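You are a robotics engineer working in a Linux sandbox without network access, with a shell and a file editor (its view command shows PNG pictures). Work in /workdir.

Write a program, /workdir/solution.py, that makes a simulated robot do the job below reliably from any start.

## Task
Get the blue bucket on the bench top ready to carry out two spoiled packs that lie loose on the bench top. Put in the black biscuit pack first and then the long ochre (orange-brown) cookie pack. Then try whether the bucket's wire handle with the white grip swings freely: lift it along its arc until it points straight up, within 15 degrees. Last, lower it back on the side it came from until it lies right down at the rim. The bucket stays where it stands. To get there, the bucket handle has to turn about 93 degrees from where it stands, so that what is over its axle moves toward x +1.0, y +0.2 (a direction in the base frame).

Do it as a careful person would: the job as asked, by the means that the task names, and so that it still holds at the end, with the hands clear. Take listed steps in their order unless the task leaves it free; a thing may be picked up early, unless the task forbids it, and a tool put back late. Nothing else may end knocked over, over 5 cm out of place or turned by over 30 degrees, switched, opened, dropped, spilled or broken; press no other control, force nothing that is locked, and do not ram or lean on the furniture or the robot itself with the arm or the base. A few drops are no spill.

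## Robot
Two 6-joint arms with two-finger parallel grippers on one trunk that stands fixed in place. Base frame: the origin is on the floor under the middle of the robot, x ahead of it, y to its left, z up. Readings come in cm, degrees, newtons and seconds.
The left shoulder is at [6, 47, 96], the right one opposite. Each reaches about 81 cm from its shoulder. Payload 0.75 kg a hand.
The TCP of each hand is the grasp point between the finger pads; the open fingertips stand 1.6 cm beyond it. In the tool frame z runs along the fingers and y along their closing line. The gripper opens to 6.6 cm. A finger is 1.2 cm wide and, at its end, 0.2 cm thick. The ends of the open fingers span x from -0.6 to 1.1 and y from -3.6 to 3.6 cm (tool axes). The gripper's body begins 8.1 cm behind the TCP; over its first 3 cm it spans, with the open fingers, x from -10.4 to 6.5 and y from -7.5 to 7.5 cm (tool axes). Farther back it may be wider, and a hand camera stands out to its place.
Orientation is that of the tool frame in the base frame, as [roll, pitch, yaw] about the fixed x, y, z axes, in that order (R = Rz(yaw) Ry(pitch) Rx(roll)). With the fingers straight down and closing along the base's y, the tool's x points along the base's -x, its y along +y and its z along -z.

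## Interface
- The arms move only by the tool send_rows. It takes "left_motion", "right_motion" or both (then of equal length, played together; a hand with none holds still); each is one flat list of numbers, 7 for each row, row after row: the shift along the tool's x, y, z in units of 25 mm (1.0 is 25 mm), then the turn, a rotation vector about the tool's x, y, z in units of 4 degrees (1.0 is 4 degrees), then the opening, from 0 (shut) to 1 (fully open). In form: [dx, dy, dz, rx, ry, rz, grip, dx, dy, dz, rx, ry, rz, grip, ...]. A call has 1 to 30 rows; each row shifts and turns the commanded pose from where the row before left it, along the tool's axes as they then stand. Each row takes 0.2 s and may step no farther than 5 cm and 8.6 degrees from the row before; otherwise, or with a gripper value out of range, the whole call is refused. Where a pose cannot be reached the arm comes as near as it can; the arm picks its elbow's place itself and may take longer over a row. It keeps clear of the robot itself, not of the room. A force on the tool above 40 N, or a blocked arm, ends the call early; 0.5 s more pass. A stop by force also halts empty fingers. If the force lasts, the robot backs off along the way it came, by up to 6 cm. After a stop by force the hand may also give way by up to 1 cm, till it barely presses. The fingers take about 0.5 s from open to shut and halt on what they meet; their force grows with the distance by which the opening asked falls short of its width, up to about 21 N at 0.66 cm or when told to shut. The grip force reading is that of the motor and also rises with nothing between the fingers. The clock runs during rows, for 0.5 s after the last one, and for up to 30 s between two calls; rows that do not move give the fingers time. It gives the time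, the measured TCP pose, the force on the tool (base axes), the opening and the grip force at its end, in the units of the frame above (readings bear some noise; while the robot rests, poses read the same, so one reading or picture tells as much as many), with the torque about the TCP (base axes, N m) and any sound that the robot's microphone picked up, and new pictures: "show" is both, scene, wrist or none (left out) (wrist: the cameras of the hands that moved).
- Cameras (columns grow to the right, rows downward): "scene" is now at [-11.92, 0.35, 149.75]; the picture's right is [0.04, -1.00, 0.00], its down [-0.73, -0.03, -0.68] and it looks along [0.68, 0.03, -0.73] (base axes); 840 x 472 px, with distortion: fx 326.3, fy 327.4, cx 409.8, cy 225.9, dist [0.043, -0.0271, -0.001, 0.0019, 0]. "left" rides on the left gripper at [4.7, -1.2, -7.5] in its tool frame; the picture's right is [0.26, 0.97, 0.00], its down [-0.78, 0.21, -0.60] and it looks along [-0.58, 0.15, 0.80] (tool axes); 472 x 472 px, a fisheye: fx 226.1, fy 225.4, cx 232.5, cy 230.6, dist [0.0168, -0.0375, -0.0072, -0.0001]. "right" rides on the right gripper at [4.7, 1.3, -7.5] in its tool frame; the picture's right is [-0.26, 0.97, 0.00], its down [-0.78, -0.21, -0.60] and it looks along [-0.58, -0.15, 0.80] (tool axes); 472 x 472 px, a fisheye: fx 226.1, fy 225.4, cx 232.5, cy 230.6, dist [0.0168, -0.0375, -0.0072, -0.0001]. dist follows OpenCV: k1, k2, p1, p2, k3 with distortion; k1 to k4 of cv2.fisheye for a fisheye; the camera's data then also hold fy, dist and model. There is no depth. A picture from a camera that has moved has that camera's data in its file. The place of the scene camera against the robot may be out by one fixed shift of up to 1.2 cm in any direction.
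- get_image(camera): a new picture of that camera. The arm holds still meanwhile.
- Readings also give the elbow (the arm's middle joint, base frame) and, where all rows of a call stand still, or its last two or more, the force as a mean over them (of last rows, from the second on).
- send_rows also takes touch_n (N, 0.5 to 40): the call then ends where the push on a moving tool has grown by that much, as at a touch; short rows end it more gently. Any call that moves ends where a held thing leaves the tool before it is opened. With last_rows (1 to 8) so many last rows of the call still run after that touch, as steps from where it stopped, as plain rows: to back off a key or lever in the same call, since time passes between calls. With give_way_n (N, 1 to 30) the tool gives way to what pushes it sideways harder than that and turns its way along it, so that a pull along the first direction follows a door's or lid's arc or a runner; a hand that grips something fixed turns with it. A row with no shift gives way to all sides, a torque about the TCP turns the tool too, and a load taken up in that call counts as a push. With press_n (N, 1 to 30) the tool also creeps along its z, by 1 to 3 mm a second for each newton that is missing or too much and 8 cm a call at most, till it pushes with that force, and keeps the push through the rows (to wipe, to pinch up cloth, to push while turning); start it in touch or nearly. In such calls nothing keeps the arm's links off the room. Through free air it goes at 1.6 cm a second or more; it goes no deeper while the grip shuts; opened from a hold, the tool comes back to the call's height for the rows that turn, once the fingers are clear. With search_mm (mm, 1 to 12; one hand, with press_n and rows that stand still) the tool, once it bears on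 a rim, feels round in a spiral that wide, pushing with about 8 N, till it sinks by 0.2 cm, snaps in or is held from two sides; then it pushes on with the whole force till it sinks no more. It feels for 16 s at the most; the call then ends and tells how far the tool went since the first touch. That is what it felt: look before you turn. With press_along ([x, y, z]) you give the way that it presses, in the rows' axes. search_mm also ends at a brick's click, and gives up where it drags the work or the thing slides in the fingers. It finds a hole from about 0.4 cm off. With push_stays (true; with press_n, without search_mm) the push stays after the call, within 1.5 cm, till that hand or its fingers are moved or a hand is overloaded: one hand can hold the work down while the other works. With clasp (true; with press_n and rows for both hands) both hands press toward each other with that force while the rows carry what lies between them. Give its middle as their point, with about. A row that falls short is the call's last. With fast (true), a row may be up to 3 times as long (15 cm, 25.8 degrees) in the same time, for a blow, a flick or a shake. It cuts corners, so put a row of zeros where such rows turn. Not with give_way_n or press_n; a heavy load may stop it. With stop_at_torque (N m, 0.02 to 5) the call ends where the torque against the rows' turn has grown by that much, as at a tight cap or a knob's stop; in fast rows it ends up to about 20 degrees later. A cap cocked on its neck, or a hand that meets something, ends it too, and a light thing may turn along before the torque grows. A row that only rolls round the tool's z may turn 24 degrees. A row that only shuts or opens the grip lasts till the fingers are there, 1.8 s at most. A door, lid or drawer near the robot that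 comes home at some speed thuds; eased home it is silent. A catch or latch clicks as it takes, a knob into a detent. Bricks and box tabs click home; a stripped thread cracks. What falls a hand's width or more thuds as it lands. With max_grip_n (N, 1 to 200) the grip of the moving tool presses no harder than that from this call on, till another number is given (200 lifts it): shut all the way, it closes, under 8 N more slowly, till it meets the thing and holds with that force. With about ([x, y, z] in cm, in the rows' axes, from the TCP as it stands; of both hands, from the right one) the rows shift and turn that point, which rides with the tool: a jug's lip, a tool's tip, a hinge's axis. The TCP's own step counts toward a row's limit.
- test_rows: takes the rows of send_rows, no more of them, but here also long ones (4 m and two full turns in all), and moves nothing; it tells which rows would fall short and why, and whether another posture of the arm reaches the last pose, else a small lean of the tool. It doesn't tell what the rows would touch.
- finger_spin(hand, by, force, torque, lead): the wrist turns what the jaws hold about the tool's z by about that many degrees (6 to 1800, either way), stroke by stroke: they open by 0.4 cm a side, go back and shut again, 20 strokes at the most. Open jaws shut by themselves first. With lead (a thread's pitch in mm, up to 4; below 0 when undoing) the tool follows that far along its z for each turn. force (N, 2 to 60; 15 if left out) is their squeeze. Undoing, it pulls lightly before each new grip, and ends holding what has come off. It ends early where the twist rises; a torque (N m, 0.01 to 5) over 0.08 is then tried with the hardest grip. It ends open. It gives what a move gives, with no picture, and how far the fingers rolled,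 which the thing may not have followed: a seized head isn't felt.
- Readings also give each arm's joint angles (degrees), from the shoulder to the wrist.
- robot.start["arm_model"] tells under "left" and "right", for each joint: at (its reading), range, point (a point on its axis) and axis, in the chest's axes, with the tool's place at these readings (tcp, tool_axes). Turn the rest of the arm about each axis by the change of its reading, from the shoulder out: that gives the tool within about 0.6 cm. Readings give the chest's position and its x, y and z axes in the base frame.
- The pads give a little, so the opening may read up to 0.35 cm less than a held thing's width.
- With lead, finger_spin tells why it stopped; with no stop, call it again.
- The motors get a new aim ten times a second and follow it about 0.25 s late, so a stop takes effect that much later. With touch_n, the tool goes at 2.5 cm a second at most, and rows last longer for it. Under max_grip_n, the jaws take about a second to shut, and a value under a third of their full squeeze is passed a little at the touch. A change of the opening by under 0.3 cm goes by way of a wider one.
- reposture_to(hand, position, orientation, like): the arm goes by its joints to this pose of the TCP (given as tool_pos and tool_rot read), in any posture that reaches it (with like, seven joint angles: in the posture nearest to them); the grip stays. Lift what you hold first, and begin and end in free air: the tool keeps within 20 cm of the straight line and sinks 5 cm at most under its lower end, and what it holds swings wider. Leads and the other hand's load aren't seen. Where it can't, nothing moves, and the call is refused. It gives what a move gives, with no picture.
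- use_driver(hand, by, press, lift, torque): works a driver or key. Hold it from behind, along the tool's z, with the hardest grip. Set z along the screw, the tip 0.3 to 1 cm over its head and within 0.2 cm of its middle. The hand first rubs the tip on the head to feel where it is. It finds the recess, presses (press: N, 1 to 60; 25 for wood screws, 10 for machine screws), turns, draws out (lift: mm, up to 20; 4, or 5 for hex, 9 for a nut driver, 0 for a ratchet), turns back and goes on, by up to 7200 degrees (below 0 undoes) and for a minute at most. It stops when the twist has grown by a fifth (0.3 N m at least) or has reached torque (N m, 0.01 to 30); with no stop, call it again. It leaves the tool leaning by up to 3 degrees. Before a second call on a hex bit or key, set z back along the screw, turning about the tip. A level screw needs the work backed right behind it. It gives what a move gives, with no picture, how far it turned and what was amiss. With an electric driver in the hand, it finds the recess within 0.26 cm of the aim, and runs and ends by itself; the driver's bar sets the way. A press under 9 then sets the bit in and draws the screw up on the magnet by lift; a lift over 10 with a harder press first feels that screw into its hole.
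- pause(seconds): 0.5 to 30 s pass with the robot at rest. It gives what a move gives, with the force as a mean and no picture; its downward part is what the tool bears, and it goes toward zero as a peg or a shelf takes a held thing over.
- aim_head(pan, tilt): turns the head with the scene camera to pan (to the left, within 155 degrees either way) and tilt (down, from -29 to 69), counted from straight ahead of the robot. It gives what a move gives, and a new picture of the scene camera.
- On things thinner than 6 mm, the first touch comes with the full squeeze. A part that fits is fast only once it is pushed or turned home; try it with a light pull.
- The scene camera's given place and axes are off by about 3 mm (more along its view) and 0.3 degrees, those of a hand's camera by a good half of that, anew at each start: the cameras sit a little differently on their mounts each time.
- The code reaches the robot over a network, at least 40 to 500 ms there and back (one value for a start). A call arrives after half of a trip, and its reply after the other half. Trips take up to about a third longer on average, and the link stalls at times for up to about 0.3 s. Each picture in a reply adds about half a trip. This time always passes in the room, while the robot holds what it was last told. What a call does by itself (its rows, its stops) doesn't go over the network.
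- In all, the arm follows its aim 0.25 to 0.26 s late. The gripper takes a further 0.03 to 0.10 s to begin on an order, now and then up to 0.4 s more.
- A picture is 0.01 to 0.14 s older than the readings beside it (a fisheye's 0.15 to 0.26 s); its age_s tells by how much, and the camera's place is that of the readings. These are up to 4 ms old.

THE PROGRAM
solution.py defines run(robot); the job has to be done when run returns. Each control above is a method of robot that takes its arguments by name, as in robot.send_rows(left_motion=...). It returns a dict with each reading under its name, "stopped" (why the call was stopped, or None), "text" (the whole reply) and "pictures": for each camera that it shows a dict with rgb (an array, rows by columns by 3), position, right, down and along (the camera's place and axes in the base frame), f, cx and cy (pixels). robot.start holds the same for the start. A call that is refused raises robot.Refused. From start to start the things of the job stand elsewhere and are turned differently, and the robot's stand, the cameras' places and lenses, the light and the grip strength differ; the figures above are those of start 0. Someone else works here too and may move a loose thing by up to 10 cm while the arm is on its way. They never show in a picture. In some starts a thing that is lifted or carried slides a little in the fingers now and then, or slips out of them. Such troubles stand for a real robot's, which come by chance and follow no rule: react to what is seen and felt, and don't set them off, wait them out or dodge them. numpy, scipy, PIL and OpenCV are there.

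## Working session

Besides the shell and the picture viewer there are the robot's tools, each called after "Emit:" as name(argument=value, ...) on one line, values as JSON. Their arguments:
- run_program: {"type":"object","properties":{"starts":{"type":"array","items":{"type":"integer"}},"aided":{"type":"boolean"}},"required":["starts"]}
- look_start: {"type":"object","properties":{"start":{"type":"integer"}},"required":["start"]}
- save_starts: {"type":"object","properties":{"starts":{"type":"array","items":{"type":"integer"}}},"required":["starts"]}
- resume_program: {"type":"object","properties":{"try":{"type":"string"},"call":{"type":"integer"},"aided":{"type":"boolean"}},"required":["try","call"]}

Start 0 reads:
t: 0.0
left_tool_pos: [30.01, 46.97, 115.81]
left_tool_rot: [179.9, -0.4, 180.0]
left_wrist_force: [0.8, 0.8, 0.0]
left_wrist_torque: [0.0, -0.06, 0.02]
left_grip_width: 6.6
left_finger_force: 0.1
left_joint angles: [0.1, -19.3, 0.0, 90.8, -0.1, 108.9, 0.1]
left_elbow: [1.7, 47.01, 126.3]
right_tool_pos: [30.09, -47.0, 115.83]
right_tool_rot: [-179.9, -0.3, -179.8]
right_wrist_force: [0.7, -0.3, 0.5]
right_wrist_torque: [-0.03, 0.04, 0.05]
right_grip_width: 6.6
right_finger_force: 0.0
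right_joint angles: [0.1, -19.2, 0.0, 90.7, -0.1, 108.8, -0.2]
right_elbow: [1.71, -46.99, 126.32]
chest position: [-0.02, 0.01, 96.0]
chest axes: [[1.0, 0.0, 0.0], [0.0, 1.0, 0.0], [0.0, 0.0, 1.0]]
head pan, tilt: [2.3, 47.0]
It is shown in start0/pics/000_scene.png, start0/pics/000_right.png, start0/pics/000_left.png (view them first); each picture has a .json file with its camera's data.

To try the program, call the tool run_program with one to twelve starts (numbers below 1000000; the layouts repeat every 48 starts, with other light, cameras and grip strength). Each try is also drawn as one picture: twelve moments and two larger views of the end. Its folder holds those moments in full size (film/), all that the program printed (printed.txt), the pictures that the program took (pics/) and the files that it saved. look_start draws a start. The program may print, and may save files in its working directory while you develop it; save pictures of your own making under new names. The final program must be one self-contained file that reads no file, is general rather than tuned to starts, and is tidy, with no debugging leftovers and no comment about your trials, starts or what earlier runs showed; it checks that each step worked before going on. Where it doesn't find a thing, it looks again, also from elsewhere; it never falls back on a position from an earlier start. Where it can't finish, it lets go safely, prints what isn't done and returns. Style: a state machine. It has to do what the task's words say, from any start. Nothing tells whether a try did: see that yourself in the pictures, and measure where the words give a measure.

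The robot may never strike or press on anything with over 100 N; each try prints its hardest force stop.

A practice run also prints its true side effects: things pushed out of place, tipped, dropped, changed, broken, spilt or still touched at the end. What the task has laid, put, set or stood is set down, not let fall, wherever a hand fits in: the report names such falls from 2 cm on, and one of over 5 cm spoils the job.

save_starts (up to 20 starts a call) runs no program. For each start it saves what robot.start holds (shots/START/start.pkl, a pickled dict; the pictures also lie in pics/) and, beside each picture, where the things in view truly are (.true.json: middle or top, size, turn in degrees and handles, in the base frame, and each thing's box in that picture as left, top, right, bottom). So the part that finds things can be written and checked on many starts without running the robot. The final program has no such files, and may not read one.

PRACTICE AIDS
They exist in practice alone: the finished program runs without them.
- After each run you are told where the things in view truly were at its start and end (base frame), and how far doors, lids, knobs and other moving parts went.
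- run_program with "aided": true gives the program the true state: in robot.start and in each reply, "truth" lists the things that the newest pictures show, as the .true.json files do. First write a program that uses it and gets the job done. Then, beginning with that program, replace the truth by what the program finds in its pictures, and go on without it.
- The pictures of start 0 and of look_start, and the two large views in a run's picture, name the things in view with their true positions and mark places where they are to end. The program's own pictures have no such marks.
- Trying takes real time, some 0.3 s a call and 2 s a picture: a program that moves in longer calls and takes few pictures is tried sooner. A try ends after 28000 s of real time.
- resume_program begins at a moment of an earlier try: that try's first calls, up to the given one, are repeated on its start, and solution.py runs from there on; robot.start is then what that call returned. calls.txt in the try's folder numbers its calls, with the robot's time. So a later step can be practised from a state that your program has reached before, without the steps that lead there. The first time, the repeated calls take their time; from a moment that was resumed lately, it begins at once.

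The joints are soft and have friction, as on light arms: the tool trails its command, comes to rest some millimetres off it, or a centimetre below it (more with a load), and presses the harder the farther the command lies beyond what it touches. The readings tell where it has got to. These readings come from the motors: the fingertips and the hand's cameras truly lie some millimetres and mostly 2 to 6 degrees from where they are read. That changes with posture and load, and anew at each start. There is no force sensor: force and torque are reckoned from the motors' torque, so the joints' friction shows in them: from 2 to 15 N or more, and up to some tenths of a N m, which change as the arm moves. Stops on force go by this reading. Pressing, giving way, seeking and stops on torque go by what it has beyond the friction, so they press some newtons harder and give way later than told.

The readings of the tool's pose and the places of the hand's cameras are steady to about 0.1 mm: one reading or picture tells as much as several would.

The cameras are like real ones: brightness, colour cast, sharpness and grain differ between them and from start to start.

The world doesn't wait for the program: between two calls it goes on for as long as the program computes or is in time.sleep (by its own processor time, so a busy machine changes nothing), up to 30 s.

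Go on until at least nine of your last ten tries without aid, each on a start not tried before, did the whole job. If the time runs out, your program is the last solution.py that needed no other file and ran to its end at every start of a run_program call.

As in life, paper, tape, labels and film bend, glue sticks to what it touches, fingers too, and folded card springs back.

```bash
cd /workdir; ls -laR . | head -50; cat start0/pics/*.json; nproc; python3 -c "import cv2, scipy, numpy; print(cv2.__version__, scipy.__version__, numpy.__version__)"; python3 --version; pip list 2>/dev/null
```

```text
.:
total 16
drwxr-xr-x  4 agent agent 4096 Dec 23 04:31 .
drwxr-xr-x 22 root  root  4096 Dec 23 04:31 ..
drwxr-xr-x  2 agent agent 4096 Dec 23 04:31 pics
drwxr-xr-x  3 agent agent 4096 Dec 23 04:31 start0

./pics:
total 8
drwxr-xr-x 2 agent agent 4096 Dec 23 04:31 .
drwxr-xr-x 4 agent agent 4096 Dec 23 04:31 ..

./start0:
total 12
drwxr-xr-x 3 agent agent 4096 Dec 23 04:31 .
drwxr-xr-x 4 agent agent 4096 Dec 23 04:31 ..
drwxr-xr-x 2 agent agent 4096 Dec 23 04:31 pics

./start0/pics:
total 1144
drwxr-xr-x 2 agent agent   4096 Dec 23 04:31 .
drwxr-xr-x 3 agent agent   4096 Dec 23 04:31 ..
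-rw-r--r-- 1 agent agent    271 Jan  1  1970 000_left.json
-rw-r--r-- 1 agent agent 243952 Jan  1  1970 000_left.png
-rw-r--r-- 1 agent agent    276 Jan  1  1970 000_right.json
-rw-r--r-- 1 agent agent 335883 Jan  1  1970 000_right.png
-rw-r--r-- 1 agent agent    272 Jan  1  1970 000_scene.json
-rw-r--r-- 1 agent agent 561792 Jan  1  1970 000_scene.png
{"position": [25.29, 45.68, 123.38], "right": [-0.2568, 0.9664, 0.0035], "down": [0.7805, 0.2053, 0.5905], "along": [0.57, 0.1544, -0.807], "f": 226.1, "cx": 232.5, "cy": 230.6, "fy": 225.4, "dist": [0.0168, -0.0375, -0.0072, -0.0001], "model": "fisheye", "age_s": 0.206}{"position": [25.37, -45.76, 123.43], "right": [0.2527, 0.9676, -0.0025], "down": [0.7795, -0.202, 0.5929], "along": [0.5731, -0.1518, -0.8053], "f": 226.1, "cx": 232.5, "cy": 230.6, "fy": 225.4, "dist": [0.0168, -0.0375, -0.0072, -0.0001], "model": "fisheye", "age_s": 0.201}{"position": [-11.92, 0.35, 149.75], "right": [0.0396, -0.9992, 0.0], "down": [-0.7305, -0.0289, -0.6823], "along": [0.6817, 0.027, -0.7311], "f": 326.3, "cx": 409.8, "cy": 225.9, "fy": 327.4, "dist": [0.043, -0.0271, -0.001, 0.0019, 0], "model": "radial", "age_s": 0.026}2
4.12.0 1.16.1 2.3.5
Python 3.13.15
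```

View /workdir/start0/pics/000_scene.png

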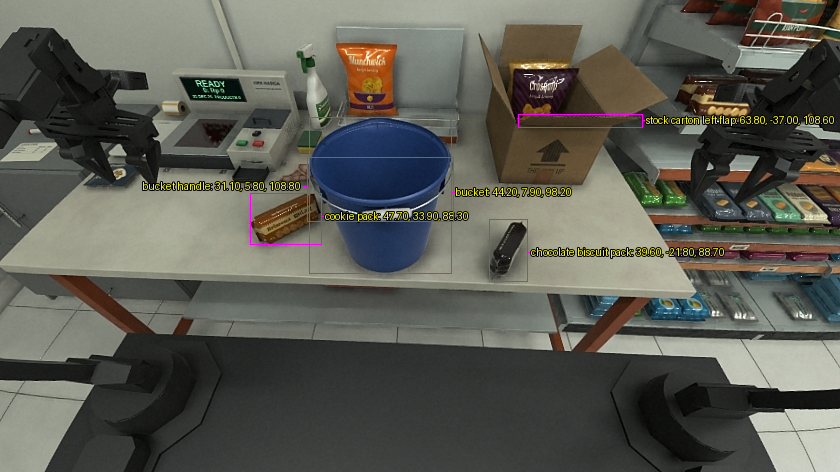

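View /workdir/start0/pics/000_right.png

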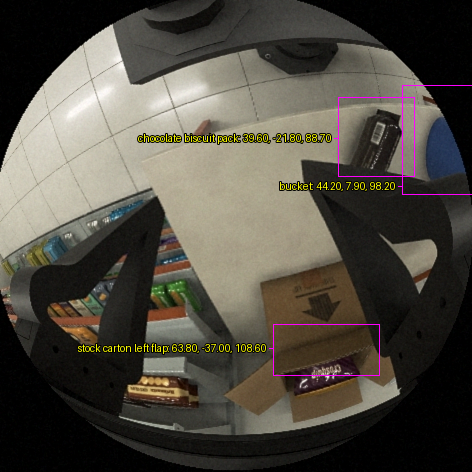

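View /workdir/start0/pics/000_left.png

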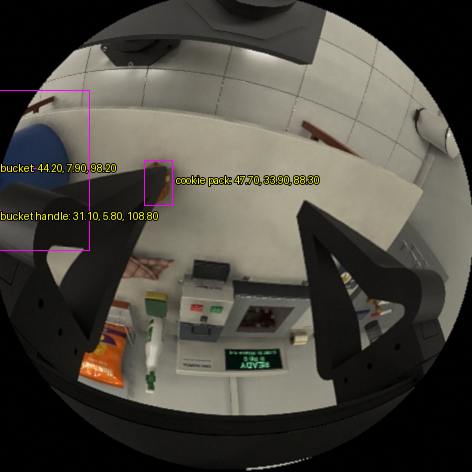

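Emit:
save_starts(starts=[0,1,2,3,4,5,6,7,8,9,10,11,12,13,14,15,16,17,18,19])

```text
shots/0: start.pkl, pics/000_scene.true.json, pics/000_right.true.json, pics/000_left.true.json
shots/1: start.pkl, pics/000_scene.true.json, pics/000_right.true.json, pics/000_left.true.json
shots/2: start.pkl, pics/000_scene.true.json, pics/000_right.true.json, pics/000_left.true.json
shots/3: start.pkl, pics/000_scene.true.json, pics/000_right.true.json, pics/000_left.true.json
shots/4: start.pkl, pics/000_scene.true.json, pics/000_right.true.json, pics/000_left.true.json
shots/5: start.pkl, pics/000_scene.true.json, pics/000_right.true.json, pics/000_left.true.json
shots/6: start.pkl, pics/000_scene.true.json, pics/000_right.true.json, pics/000_left.true.json
shots/7: start.pkl, pics/000_scene.true.json, pics/000_right.true.json, pics/000_left.true.json
shots/8: start.pkl, pics/000_scene.true.json, pics/000_right.true.json, pics/000_left.true.json
shots/9: start.pkl, pics/000_scene.true.json, pics/000_right.true.json, pics/000_left.true.json
shots/10: start.pkl, pics/000_scene.true.json, pics/000_right.true.json, pics/000_left.true.json
shots/11: start.pkl, pics/000_scene.true.json, pics/000_right.true.json, pics/000_left.true.json
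shots/12: start.pkl, pics/000_scene.true.json, pics/000_right.true.json, pics/000_left.true.json
shots/13: start.pkl, pics/000_scene.true.json, pics/000_right.true.json, pics/000_left.true.json
shots/14: start.pkl, pics/000_scene.true.json, pics/000_right.true.json, pics/000_left.true.json
shots/15: start.pkl, pics/000_scene.true.json, pics/000_right.true.json, pics/000_left.true.json
shots/16: start.pkl, pics/000_scene.true.json, pics/000_right.true.json, pics/000_left.true.json
shots/17: start.pkl, pics/000_scene.true.json, pics/000_right.true.json, pics/000_left.true.json
shots/18: start.pkl, pics/000_scene.true.json, pics/000_right.true.json, pics/000_left.true.json
shots/19: start.pkl, pics/000_scene.true.json, pics/000_right.true.json, pics/000_left.true.json
```

```bash
cd /workdir; ls -R shots/0; cat shots/0/pics/*.true.json; python3 -c "
import pickle,pprint
d=pickle.load(open('shots/0/start.pkl','rb'))
for k,v in d.items():
    if k=='pictures':
        for c,p in v.items():
            print(c,{a:(b if a!='rgb' else b.shape) for a,b in p.items()})
    else:
        print(k,':',v)
"
```

```text
shots/0:
pics
start.pkl

shots/0/pics:
000_left.json
000_left.png
000_left.true.json
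000_right.json
000_right.png
000_right.true.json
000_scene.json
000_scene.png
000_scene.true.json
{"time_s": 0.0, "things": [{"name": "chocolate biscuit pack", "centre": [39.6, -21.8, 88.7], "size": [16.0, 4.5, 7.5], "yaw": 150.0, "tilt": 0, "foot_top_z": [85.0, 92.5]}, {"name": "bucket", "centre": [44.2, 7.9, 98.2], "size": [28.0, 27.6, 26.5], "yaw": -81.0, "tilt": 0, "foot_top_z": [85.0, 111.5], "box": [-9, 90, 89, 250]}, {"name": "cookie pack", "centre": [47.7, 33.9, 88.3], "size": [17.4, 5.6, 6.7], "yaw": -48.0, "tilt": 0, "foot_top_z": [85.0, 91.7], "box": [144, 160, 172, 205]}, {"name": "bucket handle", "centre": [31.1, 5.8, 108.8], "handles": [[29.8, 5.5, 108.7]], "moves": "turns", "axis": [0.16, -0.99, 0.0], "pivot": [44.2, 7.9, 109.5], "now": 93.0, "shut_open": [93.0, -93.0], "box": [-9, 196, -5, 207]}, {"name": "stock carton left flap", "centre": [63.8, -37.0, 108.6], "handles": [[59.4, -37.0, 112.0]], "moves": "turns", "axis": [0.0, -1.0, 0.0], "pivot": [68.7, -37.0, 104.8], "now": 52.3, "shut_open": [-90.0, 60.0]}]}{"time_s": 0.0, "things": [{"name": "chocolate biscuit pack", "centre": [39.6, -21.8, 88.7], "size": [16.0, 4.5, 7.5], "yaw": 150.0, "tilt": 0, "foot_top_z": [85.0, 92.5], "box": [338, 97, 414, 176]}, {"name": "bucket", "centre": [44.2, 7.9, 98.2], "size": [28.0, 27.6, 26.5], "yaw": -81.0, "tilt": 0, "foot_top_z": [85.0, 111.5], "box": [402, 85, 472, 194]}, {"name": "cookie pack", "centre": [47.7, 33.9, 88.3], "size": [17.4, 5.6, 6.7], "yaw": -48.0, "tilt": 0, "foot_top_z": [85.0, 91.7]}, {"name": "bucket handle", "centre": [31.1, 5.8, 108.8], "handles": [[29.8, 5.5, 108.7]], "moves": "turns", "axis": [0.16, -0.99, 0.0], "pivot": [44.2, 7.9, 109.5], "now": 93.0, "shut_open": [93.0, -93.0]}, {"name": "stock carton left flap", "centre": [63.8, -37.0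, 108.6], "handles": [[59.4, -37.0, 112.0]], "moves": "turns", "axis": [0.0, -1.0, 0.0], "pivot": [68.7, -37.0, 104.8], "now": 52.3, "shut_open": [-90.0, 60.0], "box": [273, 324, 379, 375]}]}{"time_s": 0.0, "things": [{"name": "chocolate biscuit pack", "centre": [39.6, -21.8, 88.7], "size": [16.0, 4.5, 7.5], "yaw": 150.0, "tilt": 0, "foot_top_z": [85.0, 92.5], "box": [489, 219, 527, 281]}, {"name": "bucket", "centre": [44.2, 7.9, 98.2], "size": [28.0, 27.6, 26.5], "yaw": -81.0, "tilt": 0, "foot_top_z": [85.0, 111.5], "box": [309, 117, 451, 273]}, {"name": "cookie pack", "centre": [47.7, 33.9, 88.3], "size": [17.4, 5.6, 6.7], "yaw": -48.0, "tilt": 0, "foot_top_z": [85.0, 91.7], "box": [250, 193, 321, 244]}, {"name": "bucket handle", "centre": [31.1, 5.8, 108.8], "handles": [[29.8, 5.5, 108.7]], "moves": "turns", "axis": [0.16, -0.99, 0.0], "pivot": [44.2, 7.9, 109.5], "now": 93.0, "shut_open": [93.0, -93.0], "box": [307, 157, 453, 221]}, {"name": "stock carton left flap", "centre": [63.8, -37.0, 108.6], "handles": [[59.4, -37.0, 112.0]], "moves": "turns", "axis": [0.0, -1.0, 0.0], "pivot": [68.7, -37.0, 104.8], "now": 52.3, "shut_open": [-90.0, 60.0], "box": [518, 114, 642, 127]}]}stopped : None
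text : t: 0.0
left_tool_pos: [30.01, 46.97, 115.81]
left_tool_rot: [179.9, -0.4, 180.0]
left_wrist_force: [0.8, 0.8, 0.0]
left_wrist_torque: [0.0, -0.06, 0.02]
left_grip_width: 6.6
left_finger_force: 0.1
left_joint angles: [0.1, -19.3, 0.0, 90.8, -0.1, 108.9, 0.1]
left_elbow: [1.7, 47.01, 126.3]
right_tool_pos: [30.09, -47.0, 115.83]
right_tool_rot: [-179.9, -0.3, -179.8]
right_wrist_force: [0.7, -0.3, 0.5]
right_wrist_torque: [-0.03, 0.04, 0.05]
right_grip_width: 6.6
right_finger_force: 0.0
right_joint angles: [0.1, -19.2, 0.0, 90.7, -0.1, 108.8, -0.2]
right_elbow: [1.71, -46.99, 126.32]
chest position: [-0.02, 0.01, 96.0]
chest axes: [[1.0, 0.0, 0.0], [0.0, 1.0, 0.0], [0.0, 0.0, 1.0]]
head pan, tilt: [2.3, 47.0]
t : 0.0
left_tool_pos : [30.01, 46.97, 115.81]
left_tool_rot : [179.9, -0.4, 180.0]
left_wrist_force : [0.8, 0.8, 0.0]
left_wrist_torque : [0.0, -0.06, 0.02]
left_grip_width : 6.6
left_finger_force : 0.1
left_joint angles : [0.1, -19.3, 0.0, 90.8, -0.1, 108.9, 0.1]
left_elbow : [1.7, 47.01, 126.3]
right_tool_pos : [30.09, -47.0, 115.83]
right_tool_rot : [-179.9, -0.3, -179.8]
right_wrist_force : [0.7, -0.3, 0.5]
right_wrist_torque : [-0.03, 0.04, 0.05]
right_grip_width : 6.6
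right_finger_force : 0.0
right_joint angles : [0.1, -19.2, 0.0, 90.7, -0.1, 108.8, -0.2]
right_elbow : [1.71, -46.99, 126.32]
chest position : [-0.02, 0.01, 96.0]
chest axes : [[1.0, 0.0, 0.0], [0.0, 1.0, 0.0], [0.0, 0.0, 1.0]]
head pan, tilt : [2.3, 47.0]
scene {'position': array([-11.92,   0.35, 149.75]), 'right': array([ 0.0396, -0.9992,  0.    ]), 'down': array([-0.7305, -0.0289, -0.6823]), 'along': array([ 0.6817,  0.027 , -0.7311]), 'f': 326.3, 'cx': 409.8, 'cy': 225.9, 'fy': 327.4, 'dist': array([ 0.043 , -0.0271, -0.001 ,  0.0019,  0.    ]), 'model': 'radial', 'age_s': 0.026, 'rgb': (472, 840, 3)}
right {'position': array([ 25.37, -45.76, 123.43]), 'right': array([ 0.2527,  0.9676, -0.0025]), 'down': array([ 0.7795, -0.202 ,  0.5929]), 'along': array([ 0.5731, -0.1518, -0.8053]), 'f': 226.1, 'cx': 232.5, 'cy': 230.6, 'fy': 225.4, 'dist': array([ 0.0168, -0.0375, -0.0072, -0.0001]), 'model': 'fisheye', 'age_s': 0.201, 'rgb': (472, 472, 3)}
left {'position': array([ 25.29,  45.68, 123.38]), 'right': array([-0.2568,  0.9664,  0.0035]), 'down': array([0.7805, 0.2053, 0.5905]), 'along': array([ 0.57  ,  0.1544, -0.807 ]), 'f': 226.1, 'cx': 232.5, 'cy': 230.6, 'fy': 225.4, 'dist': array([ 0.0168, -0.0375, -0.0072, -0.0001]), 'model': 'fisheye', 'age_s': 0.206, 'rgb': (472, 472, 3)}
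arm_model : {'left': {'at': [0.14, -19.27, 0.0, 90.82, -0.07, 108.93, 0.08], 'range': [[-175.0, 175.0], [-104.0, 70.0], [0.0, 0.0], [2.0, 178.0], [-175.0, 175.0], [-105.0, 126.0], [-175.0, 175.0]], 'point': [[6.0, 47.0, -4.8], [6.0, 47.0, 0.0], [6.0, 47.0, 0.0], [1.72, 47.01, 30.28], [20.69, 46.97, 36.61], [30.18, 46.94, 39.78], [30.09, 46.96, 29.3]], 'axis': [[0.0, 0.0, -1.0], [0.0024, 1.0, 0.0], [0.0, 0.0, 0.0], [0.0024, 1.0, 0.0], [-0.9486, 0.0022, -0.3165], [0.002, 1.0, 0.0012], [0.0083, -0.0012, 1.0]], 'slides': [False, False, False, False, False, False, False], 'tcp': [30.02, 46.97, 19.8], 'tool_axes': [[-1.0, -0.0002, 0.0075], [-0.0002, 1.0, 0.0012], [-0.0075, 0.0012, -1.0]]}, 'right': {'at': [0.07, -19.22, 0.0, 90.69, -0.09, 108.85, -0.16], 'range': [[-175.0, 175.0], [-104.0, 70.0], [0.0, 0.0], [2.0, 178.0], [-175.0, 175.0], [-105.0, 126.0], [-175.0, 175.0]], 'point': [[6.0, -47.0, -4.81], [6.0, -47.0, 0.0], [6.0, -47.0, 0.0], [1.75, -47.01, 30.29], [20.71, -46.98, 36.65], [30.19, -46.97, 39.82], [30.13, -46.99, 29.35]], 'axis': [[0.0, 0.0, 1.0], [-0.0012, 1.0, 0.0], [0.0, 0.0, 0.0], [-0.0012, 1.0, 0.0], [0.9481, 0.0011, 0.3179], [-0.0007, 1.0, -0.0014], [-0.0054, -0.0014, -1.0]], 'slides': [False, False, False, False, False, False, False], 'tcp': [30.09, -47.0, 19.85], 'tool_axes': [[-1.0, -0.0027, 0.0046], [-0.0027, 1.0, -0.0014], [-0.0046, -0.0014, -1.0]]}}
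```

Emit:
save_starts(starts=[20,21,22,23,24,25,26,27,28,29,30,31,32,33,34,35])

```text
shots/20: start.pkl, pics/000_scene.true.json, pics/000_right.true.json, pics/000_left.true.json
shots/21: start.pkl, pics/000_scene.true.json, pics/000_right.true.json, pics/000_left.true.json
shots/22: start.pkl, pics/000_scene.true.json, pics/000_right.true.json, pics/000_left.true.json
shots/23: start.pkl, pics/000_scene.true.json, pics/000_right.true.json, pics/000_left.true.json
shots/24: start.pkl, pics/000_scene.true.json, pics/000_right.true.json, pics/000_left.true.json
shots/25: start.pkl, pics/000_scene.true.json, pics/000_right.true.json, pics/000_left.true.json
shots/26: start.pkl, pics/000_scene.true.json, pics/000_right.true.json, pics/000_left.true.json
shots/27: start.pkl, pics/000_scene.true.json, pics/000_right.true.json, pics/000_left.true.json
shots/28: start.pkl, pics/000_scene.true.json, pics/000_right.true.json, pics/000_left.true.json
shots/29: start.pkl, pics/000_scene.true.json, pics/000_right.true.json, pics/000_left.true.json
shots/30: start.pkl, pics/000_scene.true.json, pics/000_right.true.json, pics/000_left.true.json
shots/31: start.pkl, pics/000_scene.true.json, pics/000_right.true.json, pics/000_left.true.json
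shots/32: start.pkl, pics/000_scene.true.json, pics/000_right.true.json, pics/000_left.true.json
shots/33: start.pkl, pics/000_scene.true.json, pics/000_right.true.json, pics/000_left.true.json
shots/34: start.pkl, pics/000_scene.true.json, pics/000_right.true.json, pics/000_left.true.json
shots/35: start.pkl, pics/000_scene.true.json, pics/000_right.true.json, pics/000_left.true.json
```

```bash
cd /workdir; mkdir -p dev; cat > dev/summ.py <<'E'
import json,glob,pickle,numpy as np,cv2,sys,os
ids=sorted(int(x) for x in os.listdir('shots'))
for s in ids:
    d=pickle.load(open(f'shots/{s}/start.pkl','rb'))
    T={t['name']:t for t in json.load(open(f'shots/{s}/pics/000_scene.true.json'))['things']}
    p=d['pictures']['scene']
    print(s,'cam',p['position'],p['f'],d['head pan, tilt'], d['left_tool_pos'], d['chest position'])
    for n,t in T.items():
        if n=='bucket handle': print('   ',n,t['handles'],t['axis'],t['pivot'],t['now'],t['shut_open'])
        elif 'size' in t: print('   ',n,t['centre'],t['size'],t['yaw'],t['tilt'],t['foot_top_z'])
for k in range(0,len(ids),6):
    ims=[cv2.imread(f'shots/{s}/pics/000_scene.png') for s in ids[k:k+6]]
    while len(ims)<6: ims.append(ims[0]*0)
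    for im,s in zip(ims,ids[k:k+6]): cv2.putText(im,str(s),(10,460),0,1,(0,255,255),2)
    cv2.imwrite(f'dev/m{k//6}.png',np.vstack([np.hstack(ims[i:i+2]) for i in (0,2,4)]))
E
python3 dev/summ.py
```

```text
0 cam [-11.92   0.35 149.75] 326.3 [2.3, 47.0] [30.01, 46.97, 115.81] [-0.02, 0.01, 96.0]
    chocolate biscuit pack [39.6, -21.8, 88.7] [16.0, 4.5, 7.5] 150.0 0 [85.0, 92.5]
    bucket [44.2, 7.9, 98.2] [28.0, 27.6, 26.5] -81.0 0 [85.0, 111.5]
    cookie pack [47.7, 33.9, 88.3] [17.4, 5.6, 6.7] -48.0 0 [85.0, 91.7]
    bucket handle [[29.8, 5.5, 108.7]] [0.16, -0.99, 0.0] [44.2, 7.9, 109.5] 93.0 [93.0, -93.0]
1 cam [-11.81  -1.09 150.02] 409.2 [-7.0, 45.3] [30.05, 46.97, 115.79] [-0.02, -0.02, 96.0]
    chocolate biscuit pack [41.2, -28.5, 88.7] [16.0, 4.5, 7.5] -102.0 0 [85.0, 92.5]
    bucket [48.2, -3.0, 98.2] [28.0, 27.6, 26.5] 175.0 0 [85.0, 111.5]
    cookie pack [41.9, 25.4, 88.3] [17.4, 5.6, 6.7] -83.0 0 [85.0, 91.7]
    bucket handle [[49.4, 11.5, 108.7]] [-1.0, 0.08, 0.0] [48.2, -3.0, 109.5] 93.0 [93.0, -93.0]
2 cam [-11.71  -0.58 150.1 ] 367.0 [-3.7, 44.7] [30.06, 46.96, 115.85] [-0.0, -0.0, 96.0]
    chocolate biscuit pack [31.4, -41.6, 88.7] [16.0, 4.5, 7.5] 62.0 0 [85.0, 92.5]
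    bucket [40.0, -0.8, 98.2] [28.0, 27.6, 26.5] 166.0 0 [85.0, 111.5]
    cookie pack [38.6, 35.4, 88.3] [17.4, 5.6, 6.7] -156.0 0 [85.0, 91.7]
    bucket handle [[43.6, 13.3, 108.7]] [-0.97, 0.25, 0.0] [40.0, -0.8, 109.5] 93.0 [93.0, -93.0]
3 cam [-12.05  -0.47 149.57] 340.6 [-3.1, 48.2] [30.03, 46.99, 115.78] [-0.01, 0.01, 96.01]
    chocolate biscuit pack [27.9, -26.6, 88.7] [16.0, 4.5, 7.5] -12.0 0 [85.0, 92.5]
    bucket [47.0, -4.2, 98.2] [28.0, 27.6, 26.5] -95.0 0 [85.0, 111.5]
    cookie pack [40.0, 37.6, 88.3] [17.4, 5.6, 6.7] 33.0 0 [85.0, 91.7]
    bucket handle [[32.5, -3.0, 108.7]] [-0.08, -1.0, 0.0] [47.0, -4.2, 109.5] 93.0 [93.0, -93.0]
4 cam [-12.04   2.24 150.  ] 330.2 [14.5, 45.4] [30.07, 47.05, 115.78] [0.01, 0.01, 95.99]
    chocolate biscuit pack [50.2, -28.8, 88.7] [16.0, 4.5, 7.5] 130.0 0 [85.0, 92.5]
    bucket [56.0, -5.8, 98.2] [28.0, 27.6, 26.5] -179.0 0 [85.0, 111.5]
    cookie pack [36.8, 22.3, 88.3] [17.4, 5.6, 6.7] 88.0 0 [85.0, 91.7]
    bucket handle [[55.6, 8.8, 108.7]] [-1.0, -0.02, 0.0] [56.0, -5.8, 109.5] 93.0 [93.0, -93.0]
5 cam [-12.07   0.73 149.56] 384.7 [4.9, 48.3] [30.02, 47.04, 115.77] [0.0, -0.0, 96.0]
    chocolate biscuit pack [36.3, -25.0, 88.7] [16.0, 4.5, 7.5] 140.0 0 [85.0, 92.5]
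    bucket [39.5, 6.1, 98.2] [28.0, 27.6, 26.5] -89.0 0 [85.0, 111.5]
    cookie pack [45.5, 26.5, 88.3] [17.4, 5.6, 6.7] -7.0 0 [85.0, 91.7]
    bucket handle [[24.9, 5.9, 108.7]] [0.01, -1.0, 0.0] [39.5, 6.1, 109.5] 93.0 [93.0, -93.0]
6 cam [-11.41   0.49 150.61] 366.5 [3.1, 41.5] [30.04, 47.02, 115.79] [-0.0, -0.01, 96.01]
    chocolate biscuit pack [36.1, -33.8, 88.7] [16.0, 4.5, 7.5] 168.0 0 [85.0, 92.5]
    bucket [48.5, 0.9, 98.2] [28.0, 27.6, 26.5] 159.0 0 [85.0, 111.5]
    cookie pack [36.6, 43.0, 88.3] [17.4, 5.6, 6.7] 169.0 0 [85.0, 91.7]
    bucket handle [[53.7, 14.5, 108.7]] [-0.93, 0.36, 0.0] [48.5, 0.9, 109.5] 93.0 [93.0, -93.0]
7 cam [-11.18  -0.55 151.1 ] 396.5 [-3.3, 38.5] [30.03, 46.99, 115.8] [0.0, -0.02, 96.01]
    chocolate biscuit pack [34.5, -29.9, 88.7] [16.0, 4.5, 7.5] -177.0 0 [85.0, 92.5]
    bucket [49.4, -2.4, 98.2] [28.0, 27.6, 26.5] 162.0 0 [85.0, 111.5]
    cookie pack [33.2, 27.0, 88.3] [17.4, 5.6, 6.7] 35.0 0 [85.0, 91.7]
    bucket handle [[53.8, 11.5, 108.7]] [-0.95, 0.3, 0.0] [49.4, -2.4, 109.5] 93.0 [93.0, -93.0]
8 cam [-11.34   0.83 150.8 ] 327.6 [5.1, 40.3] [30.03, 47.01, 115.82] [0.02, 0.01, 96.01]
    chocolate biscuit pack [33.5, -22.3, 88.7] [16.0, 4.5, 7.5] 51.0 0 [85.0, 92.5]
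    bucket [55.2, 4.6, 98.2] [28.0, 27.6, 26.5] -171.0 0 [85.0, 111.5]
    cookie pack [33.5, 25.6, 88.3] [17.4, 5.6, 6.7] 96.0 0 [85.0, 91.7]
    bucket handle [[52.8, 19.0, 108.7]] [-0.99, -0.16, 0.0] [55.2, 4.6, 109.5] 93.0 [93.0, -93.0]
9 cam [-11.6   -1.11 150.38] 337.8 [-6.9, 42.9] [30.04, 47.05, 115.83] [0.0, 0.0, 96.0]
    chocolate biscuit pack [37.4, -34.0, 88.7] [16.0, 4.5, 7.5] 74.0 0 [85.0, 92.5]
    bucket [51.9, -5.7, 98.2] [28.0, 27.6, 26.5] 167.0 0 [85.0, 111.5]
    cookie pack [33.1, 28.3, 88.3] [17.4, 5.6, 6.7] -106.0 0 [85.0, 91.7]
    bucket handle [[55.1, 8.5, 108.7]] [-0.98, 0.22, 0.0] [51.9, -5.7, 109.5] 93.0 [93.0, -93.0]
10 cam [-12.     1.15 149.73] 388.9 [7.6, 47.1] [30.05, 46.98, 115.83] [0.0, 0.01, 96.0]
    chocolate biscuit pack [55.6, -32.7, 88.7] [16.0, 4.5, 7.5] -114.0 0 [85.0, 92.5]
    bucket [39.6, -5.2, 98.2] [28.0, 27.6, 26.5] -163.0 0 [85.0, 111.5]
    cookie pack [44.3, 28.6, 88.3] [17.4, 5.6, 6.7] -153.0 0 [85.0, 91.7]
    bucket handle [[35.4, 8.8, 108.7]] [-0.96, -0.29, 0.0] [39.6, -5.2, 109.5] 93.0 [93.0, -93.0]
11 cam [-11.28  -1.66 151.17] 328.6 [-10.0, 38.1] [30.03, 47.02, 115.85] [-0.03, -0.01, 95.98]
    chocolate biscuit pack [44.7, -32.7, 88.7] [16.0, 4.5, 7.5] 9.0 0 [85.0, 92.5]
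    bucket [42.2, -3.2, 98.2] [28.0, 27.6, 26.5] 179.0 0 [85.0, 111.5]
    cookie pack [41.6, 25.6, 88.3] [17.4, 5.6, 6.7] 75.0 0 [85.0, 91.7]
    bucket handle [[42.4, 11.4, 108.7]] [-1.0, 0.01, 0.0] [42.2, -3.2, 109.5] 93.0 [93.0, -93.0]
12 cam [-11.35   1.26 150.87] 405.0 [7.7, 39.9] [30.01, 46.96, 115.86] [0.01, -0.0, 95.99]
    chocolate biscuit pack [39.8, -34.8, 88.7] [16.0, 4.5, 7.5] 20.0 0 [85.0, 92.5]
    bucket [42.4, -4.2, 98.2] [28.0, 27.6, 26.5] 112.0 0 [85.0, 111.5]
    cookie pack [41.9, 30.6, 88.3] [17.4, 5.6, 6.7] -138.0 0 [85.0, 91.7]
    bucket handle [[55.9, 1.4, 108.7]] [-0.38, 0.92, 0.0] [42.4, -4.2, 109.5] 93.0 [93.0, -93.0]
13 cam [-11.44   2.11 151.01] 341.7 [12.8, 39.1] [30.05, 47.0, 115.81] [-0.01, 0.01, 96.01]
    chocolate biscuit pack [32.4, -19.3, 88.7] [16.0, 4.5, 7.5] 99.0 0 [85.0, 92.5]
    bucket [54.6, -10.0, 98.2] [28.0, 27.6, 26.5] 73.0 0 [85.0, 111.5]
    cookie pack [47.2, 22.0, 88.3] [17.4, 5.6, 6.7] -24.0 0 [85.0, 91.7]
14 cam [-11.98  -1.03 149.74] 378.4 [-6.8, 47.0] [30.02, 46.99, 115.76] [0.0, 0.01, 95.98]
    chocolate biscuit pack [40.8, -27.3, 88.7] [16.0, 4.5, 7.5] -60.0 0 [85.0, 92.5]
    bucket [37.8, -1.5, 98.2] [28.0, 27.6, 26.5] 84.0 0 [85.0, 111.5]
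    cookie pack [40.3, 35.0, 88.3] [17.4, 5.6, 6.7] 132.0 0 [85.0, 91.7]
15 cam [-11.99   2.53 150.2 ] 334.2 [16.2, 44.1] [30.03, 47.01, 115.81] [0.01, -0.01, 95.99]
    chocolate biscuit pack [42.7, -28.2, 88.7] [16.0, 4.5, 7.5] 121.0 0 [85.0, 92.5]
    bucket [53.9, 6.2, 98.2] [28.0, 27.6, 26.5] 114.0 0 [85.0, 111.5]
    cookie pack [63.9, -73.3, 109.2] [17.4, 5.6, 6.7] -93.0 0 [105.9, 112.6]
    bucket handle [[67.2, 12.2, 108.7]] [-0.41, 0.91, 0.0] [53.9, 6.2, 109.5] 93.0 [93.0, -93.0]
16 cam [-10.97   0.79 151.62] 324.4 [4.7, 35.5] [30.06, 47.0, 115.77] [-0.01, 0.0, 95.98]
    chocolate biscuit pack [44.7, -27.6, 88.7] [16.0, 4.5, 7.5] 135.0 0 [85.0, 92.5]
    bucket [49.8, 1.7, 98.2] [28.0, 27.6, 26.5] -14.0 0 [85.0, 111.5]
    cookie pack [30.6, 32.2, 88.3] [17.4, 5.6, 6.7] 135.0 0 [85.0, 91.7]
    bucket handle [[46.2, -12.4, 108.7]] [0.97, -0.25, 0.0] [49.8, 1.7, 109.5] 93.0 [93.0, -93.0]
17 cam [-11.45  -1.27 150.69] 349.5 [-7.8, 41.0] [30.04, 46.99, 115.75] [-0.0, -0.01, 96.01]
    chocolate biscuit pack [32.6, -39.8, 88.7] [16.0, 4.5, 7.5] 39.0 0 [85.0, 92.5]
    bucket [41.4, -0.9, 98.2] [28.0, 27.6, 26.5] -175.0 0 [85.0, 111.5]
    cookie pack [45.6, 25.2, 88.3] [17.4, 5.6, 6.7] 53.0 0 [85.0, 91.7]
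    bucket handle [[40.0, 13.6, 108.7]] [-1.0, -0.09, 0.0] [41.4, -0.9, 109.5] 93.0 [93.0, -93.0]
18 cam [-11.75   1.56 150.25] 350.4 [9.8, 43.8] [30.09, 47.02, 115.82] [-0.01, 0.01, 95.98]
    chocolate biscuit pack [47.8, -13.4, 88.7] [16.0, 4.5, 7.5] -50.0 0 [85.0, 92.5]
    bucket [53.7, 9.8, 98.2] [28.0, 27.6, 26.5] -2.0 0 [85.0, 111.5]
    cookie pack [63.9, -73.3, 109.2] [17.4, 5.6, 6.7] -93.0 0 [105.9, 112.6]
    bucket handle [[53.2, -4.8, 108.7]] [1.0, -0.03, 0.0] [53.7, 9.8, 109.5] 93.0 [93.0, -93.0]
19 cam [-10.78   1.02 152.19] 329.9 [5.9, 32.1] [30.05, 47.02, 115.79] [-0.0, 0.01, 96.01]
    chocolate biscuit pack [47.6, -19.6, 88.7] [16.0, 4.5, 7.5] 12.0 0 [85.0, 92.5]
    bucket [48.6, 1.6, 98.2] [28.0, 27.6, 26.5] 177.0 0 [85.0, 111.5]
    cookie pack [34.9, 30.3, 88.3] [17.4, 5.6, 6.7] -102.0 0 [85.0, 91.7]
    bucket handle [[49.4, 16.2, 108.7]] [-1.0, 0.06, 0.0] [48.6, 1.6, 109.5] 93.0 [93.0, -93.0]
20 cam [-11.91  -0.3  149.76] 346.5 [-2.0, 46.9] [30.03, 47.02, 115.81] [0.01, 0.01, 95.99]
    chocolate biscuit pack [25.8, -34.0, 88.7] [16.0, 4.5, 7.5] 96.0 0 [85.0, 92.5]
    bucket [47.4, -2.0, 98.2] [28.0, 27.6, 26.5] -92.0 0 [85.0, 111.5]
    cookie pack [44.1, 25.7, 88.3] [17.4, 5.6, 6.7] -57.0 0 [85.0, 91.7]
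    bucket handle [[32.8, -1.5, 108.7]] [-0.03, -1.0, 0.0] [47.4, -2.0, 109.5] 93.0 [93.0, -93.0]
21 cam [-10.93  -1.6  152.01] 336.5 [-9.3, 33.2] [30.03, 46.96, 115.77] [-0.02, -0.01, 96.0]
    chocolate biscuit pack [29.4, -44.6, 88.7] [16.0, 4.5, 7.5] -42.0 0 [85.0, 92.5]
    bucket [54.1, -15.0, 98.2] [28.0, 27.6, 26.5] 63.0 0 [85.0, 111.5]
    cookie pack [41.4, 20.7, 88.3] [17.4, 5.6, 6.7] 138.0 0 [85.0, 91.7]
    bucket handle [[67.1, -21.6, 108.7]] [0.45, 0.89, 0.0] [54.1, -15.0, 109.5] 93.0 [93.0, -93.0]
22 cam [-11.11   1.81 151.62] 365.9 [10.7, 35.4] [30.05, 46.99, 115.75] [-0.0, 0.02, 96.0]
    chocolate biscuit pack [38.7, -20.3, 88.7] [16.0, 4.5, 7.5] -49.0 0 [85.0, 92.5]
    bucket [56.2, 6.7, 98.2] [28.0, 27.6, 26.5] -159.0 0 [85.0, 111.5]
    cookie pack [48.8, 46.9, 88.3] [17.4, 5.6, 6.7] -2.0 0 [85.0, 91.7]
    bucket handle [[50.9, 20.3, 108.7]] [-0.93, -0.36, 0.0] [56.2, 6.7, 109.5] 93.0 [93.0, -93.0]
23 cam [-12.14   0.87 149.49] 328.5 [5.8, 48.7] [30.03, 47.04, 115.81] [0.01, -0.02, 95.99]
    chocolate biscuit pack [43.6, -17.1, 88.7] [16.0, 4.5, 7.5] 168.0 0 [85.0, 92.5]
    bucket [39.6, 7.7, 98.2] [28.0, 27.6, 26.5] 9.0 0 [85.0, 111.5]
    cookie pack [47.3, 42.8, 88.3] [17.4, 5.6, 6.7] -49.0 0 [85.0, 91.7]
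    bucket handle [[42.0, -6.7, 108.7]] [0.99, 0.17, 0.0] [39.6, 7.7, 109.5] 93.0 [93.0, -93.0]
24 cam [-11.84   0.85 149.93] 359.5 [5.4, 45.8] [30.01, 47.0, 115.82] [-0.0, 0.0, 96.01]
    chocolate biscuit pack [47.7, -29.7, 88.7] [16.0, 4.5, 7.5] 81.0 0 [85.0, 92.5]
    bucket [47.5, -1.0, 98.2] [28.0, 27.6, 26.5] 116.0 0 [85.0, 111.5]
    cookie pack [50.0, 38.8, 88.3] [17.4, 5.6, 6.7] 108.0 0 [85.0, 91.7]
    bucket handle [[60.6, 5.4, 108.7]] [-0.44, 0.9, 0.0] [47.5, -1.0, 109.5] 93.0 [93.0, -93.0]
25 cam [-11.76  -1.41 150.17] 368.3 [-8.9, 44.3] [30.05, 46.98, 115.81] [0.01, 0.0, 96.0]
    chocolate biscuit pack [48.7, -29.8, 88.7] [16.0, 4.5, 7.5] 129.0 0 [85.0, 92.5]
    bucket [48.0, -5.3, 98.2] [28.0, 27.6, 26.5] -90.0 0 [85.0, 111.5]
    cookie pack [39.3, 29.0, 88.3] [17.4, 5.6, 6.7] -58.0 0 [85.0, 91.7]
    bucket handle [[33.4, -5.3, 108.7]] [0.0, -1.0, 0.0] [48.0, -5.3, 109.5] 93.0 [93.0, -93.0]
26 cam [-11.26   2.7  151.77] 374.0 [15.9, 34.6] [30.04, 47.0, 115.81] [0.01, -0.0, 95.98]
    chocolate biscuit pack [53.6, -21.8, 88.7] [16.0, 4.5, 7.5] -3.0 0 [85.0, 92.5]
    bucket [52.0, 2.9, 98.2] [28.0, 27.6, 26.5] 14.0 0 [85.0, 111.5]
    cookie pack [49.1, 40.7, 88.3] [17.4, 5.6, 6.7] 0.0 0 [85.0, 91.7]
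    bucket handle [[55.6, -11.2, 108.7]] [0.97, 0.24, 0.0] [52.0, 2.9, 109.5] 93.0 [93.0, -93.0]
27 cam [-12.38   2.77 149.72] 347.6 [18.5, 47.1] [30.03, 47.02, 115.84] [0.0, 0.0, 96.01]
    chocolate biscuit pack [30.9, -18.3, 88.7] [16.0, 4.5, 7.5] -168.0 0 [85.0, 92.5]
    bucket [35.2, 3.1, 98.2] [28.0, 27.6, 26.5] 2.0 0 [85.0, 111.5]
    cookie pack [63.9, -73.3, 109.2] [17.4, 5.6, 6.7] -93.0 0 [105.9, 112.6]
    bucket handle [[35.6, -11.5, 108.7]] [1.0, 0.03, 0.0] [35.2, 3.1, 109.5] 93.0 [93.0, -93.0]
28 cam [-11.78   1.54 150.18] 407.3 [9.8, 44.2] [30.07, 47.02, 115.75] [-0.0, 0.01, 95.98]
    chocolate biscuit pack [45.0, -24.7, 88.7] [16.0, 4.5, 7.5] -35.0 0 [85.0, 92.5]
    bucket [34.8, 8.7, 98.2] [28.0, 27.6, 26.5] 170.0 0 [85.0, 111.5]
    cookie pack [34.7, 42.0, 88.3] [17.4, 5.6, 6.7] -118.0 0 [85.0, 91.7]
    bucket handle [[37.4, 23.1, 108.7]] [-0.98, 0.18, 0.0] [34.8, 8.7, 109.5] 93.0 [93.0, -93.0]
29 cam [-11.67  -0.35 150.16] 346.2 [-2.2, 44.4] [30.05, 47.02, 115.81] [-0.01, 0.0, 96.0]
    chocolate biscuit pack [39.5, -24.1, 88.7] [16.0, 4.5, 7.5] -10.0 0 [85.0, 92.5]
    bucket [49.5, 1.7, 98.2] [28.0, 27.6, 26.5] 112.0 0 [85.0, 111.5]
    cookie pack [36.6, 33.3, 88.3] [17.4, 5.6, 6.7] 176.0 0 [85.0, 91.7]
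    bucket handle [[63.0, 7.2, 108.7]] [-0.38, 0.93, 0.0] [49.5, 1.7, 109.5] 93.0 [93.0, -93.0]
30 cam [-12.2    2.38 149.82] 373.7 [15.7, 46.5] [30.04, 46.97, 115.78] [-0.0, 0.01, 96.0]
    chocolate biscuit pack [33.8, -20.4, 88.7] [16.0, 4.5, 7.5] -44.0 0 [85.0, 92.5]
    bucket [45.5, 9.0, 98.2] [28.0, 27.6, 26.5] 96.0 0 [85.0, 111.5]
    cookie pack [63.9, -73.3, 109.2] [17.4, 5.6, 6.7] -93.0 0 [105.9, 112.6]
31 cam [-11.77   2.4  150.53] 352.0 [15.0, 42.0] [30.06, 46.96, 115.8] [-0.01, 0.01, 96.0]
    chocolate biscuit pack [29.8, -29.1, 88.7] [16.0, 4.5, 7.5] 87.0 0 [85.0, 92.5]
    bucket [51.1, 8.6, 98.2] [28.0, 27.6, 26.5] 100.0 0 [85.0, 111.5]
    cookie pack [63.9, -73.3, 109.2] [17.4, 5.6, 6.7] -93.0 0 [105.9, 112.6]
32 cam [-12.31  -0.31 149.19] 377.7 [-2.1, 50.8] [30.03, 47.03, 115.87] [-0.0, -0.01, 95.99]
    chocolate biscuit pack [33.8, -24.0, 88.7] [16.0, 4.5, 7.5] -123.0 0 [85.0, 92.5]
    bucket [36.7, 6.5, 98.2] [28.0, 27.6, 26.5] 115.0 0 [85.0, 111.5]
    cookie pack [63.9, -73.3, 109.2] [17.4, 5.6, 6.7] -93.0 0 [105.9, 112.6]
    bucket handle [[50.0, 12.5, 108.7]] [-0.41, 0.91, 0.0] [36.7, 6.5, 109.5] 93.0 [93.0, -93.0]
33 cam [-12.62  -2.45 149.27] 329.8 [-16.8, 50.2] [30.03, 47.05, 115.81] [-0.0, 0.01, 95.99]
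    chocolate biscuit pack [41.6, -38.8, 88.7] [16.0, 4.5, 7.5] -117.0 0 [85.0, 92.5]
    bucket [42.1, -5.9, 98.2] [28.0, 27.6, 26.5] -93.0 0 [85.0, 111.5]
    cookie pack [37.6, 27.7, 88.3] [17.4, 5.6, 6.7] 61.0 0 [85.0, 91.7]
    bucket handle [[27.5, -5.2, 108.7]] [-0.05, -1.0, 0.0] [42.1, -5.9, 109.5] 93.0 [93.0, -93.0]
34 cam [-1.131e+01  9.000e-02  1.508e+02] 340.9 [0.5, 40.3] [30.04, 46.99, 115.8] [-0.0, 0.0, 96.0]
    chocolate biscuit pack [32.5, -36.4, 88.7] [16.0, 4.5, 7.5] 104.0 0 [85.0, 92.5]
    bucket [51.9, -11.1, 98.2] [28.0, 27.6, 26.5] 87.0 0 [85.0, 111.5]
    cookie pack [37.2, 22.8, 88.3] [17.4, 5.6, 6.7] -56.0 0 [85.0, 91.7]
35 cam [-1.1210e+01 -5.0000e-02  1.5101e+02] 335.3 [-0.3, 39.1] [30.02, 47.05, 115.78] [0.02, -0.01, 96.03]
    chocolate biscuit pack [37.2, -37.3, 88.7] [16.0, 4.5, 7.5] -38.0 0 [85.0, 92.5]
    bucket [51.0, -4.7, 98.2] [28.0, 27.6, 26.5] 168.0 0 [85.0, 111.5]
    cookie pack [30.5, 38.5, 88.3] [17.4, 5.6, 6.7] -10.0 0 [85.0, 91.7]
    bucket handle [[54.0, 9.6, 108.7]] [-0.98, 0.21, 0.0] [51.0, -4.7, 109.5] 93.0 [93.0, -93.0]
```

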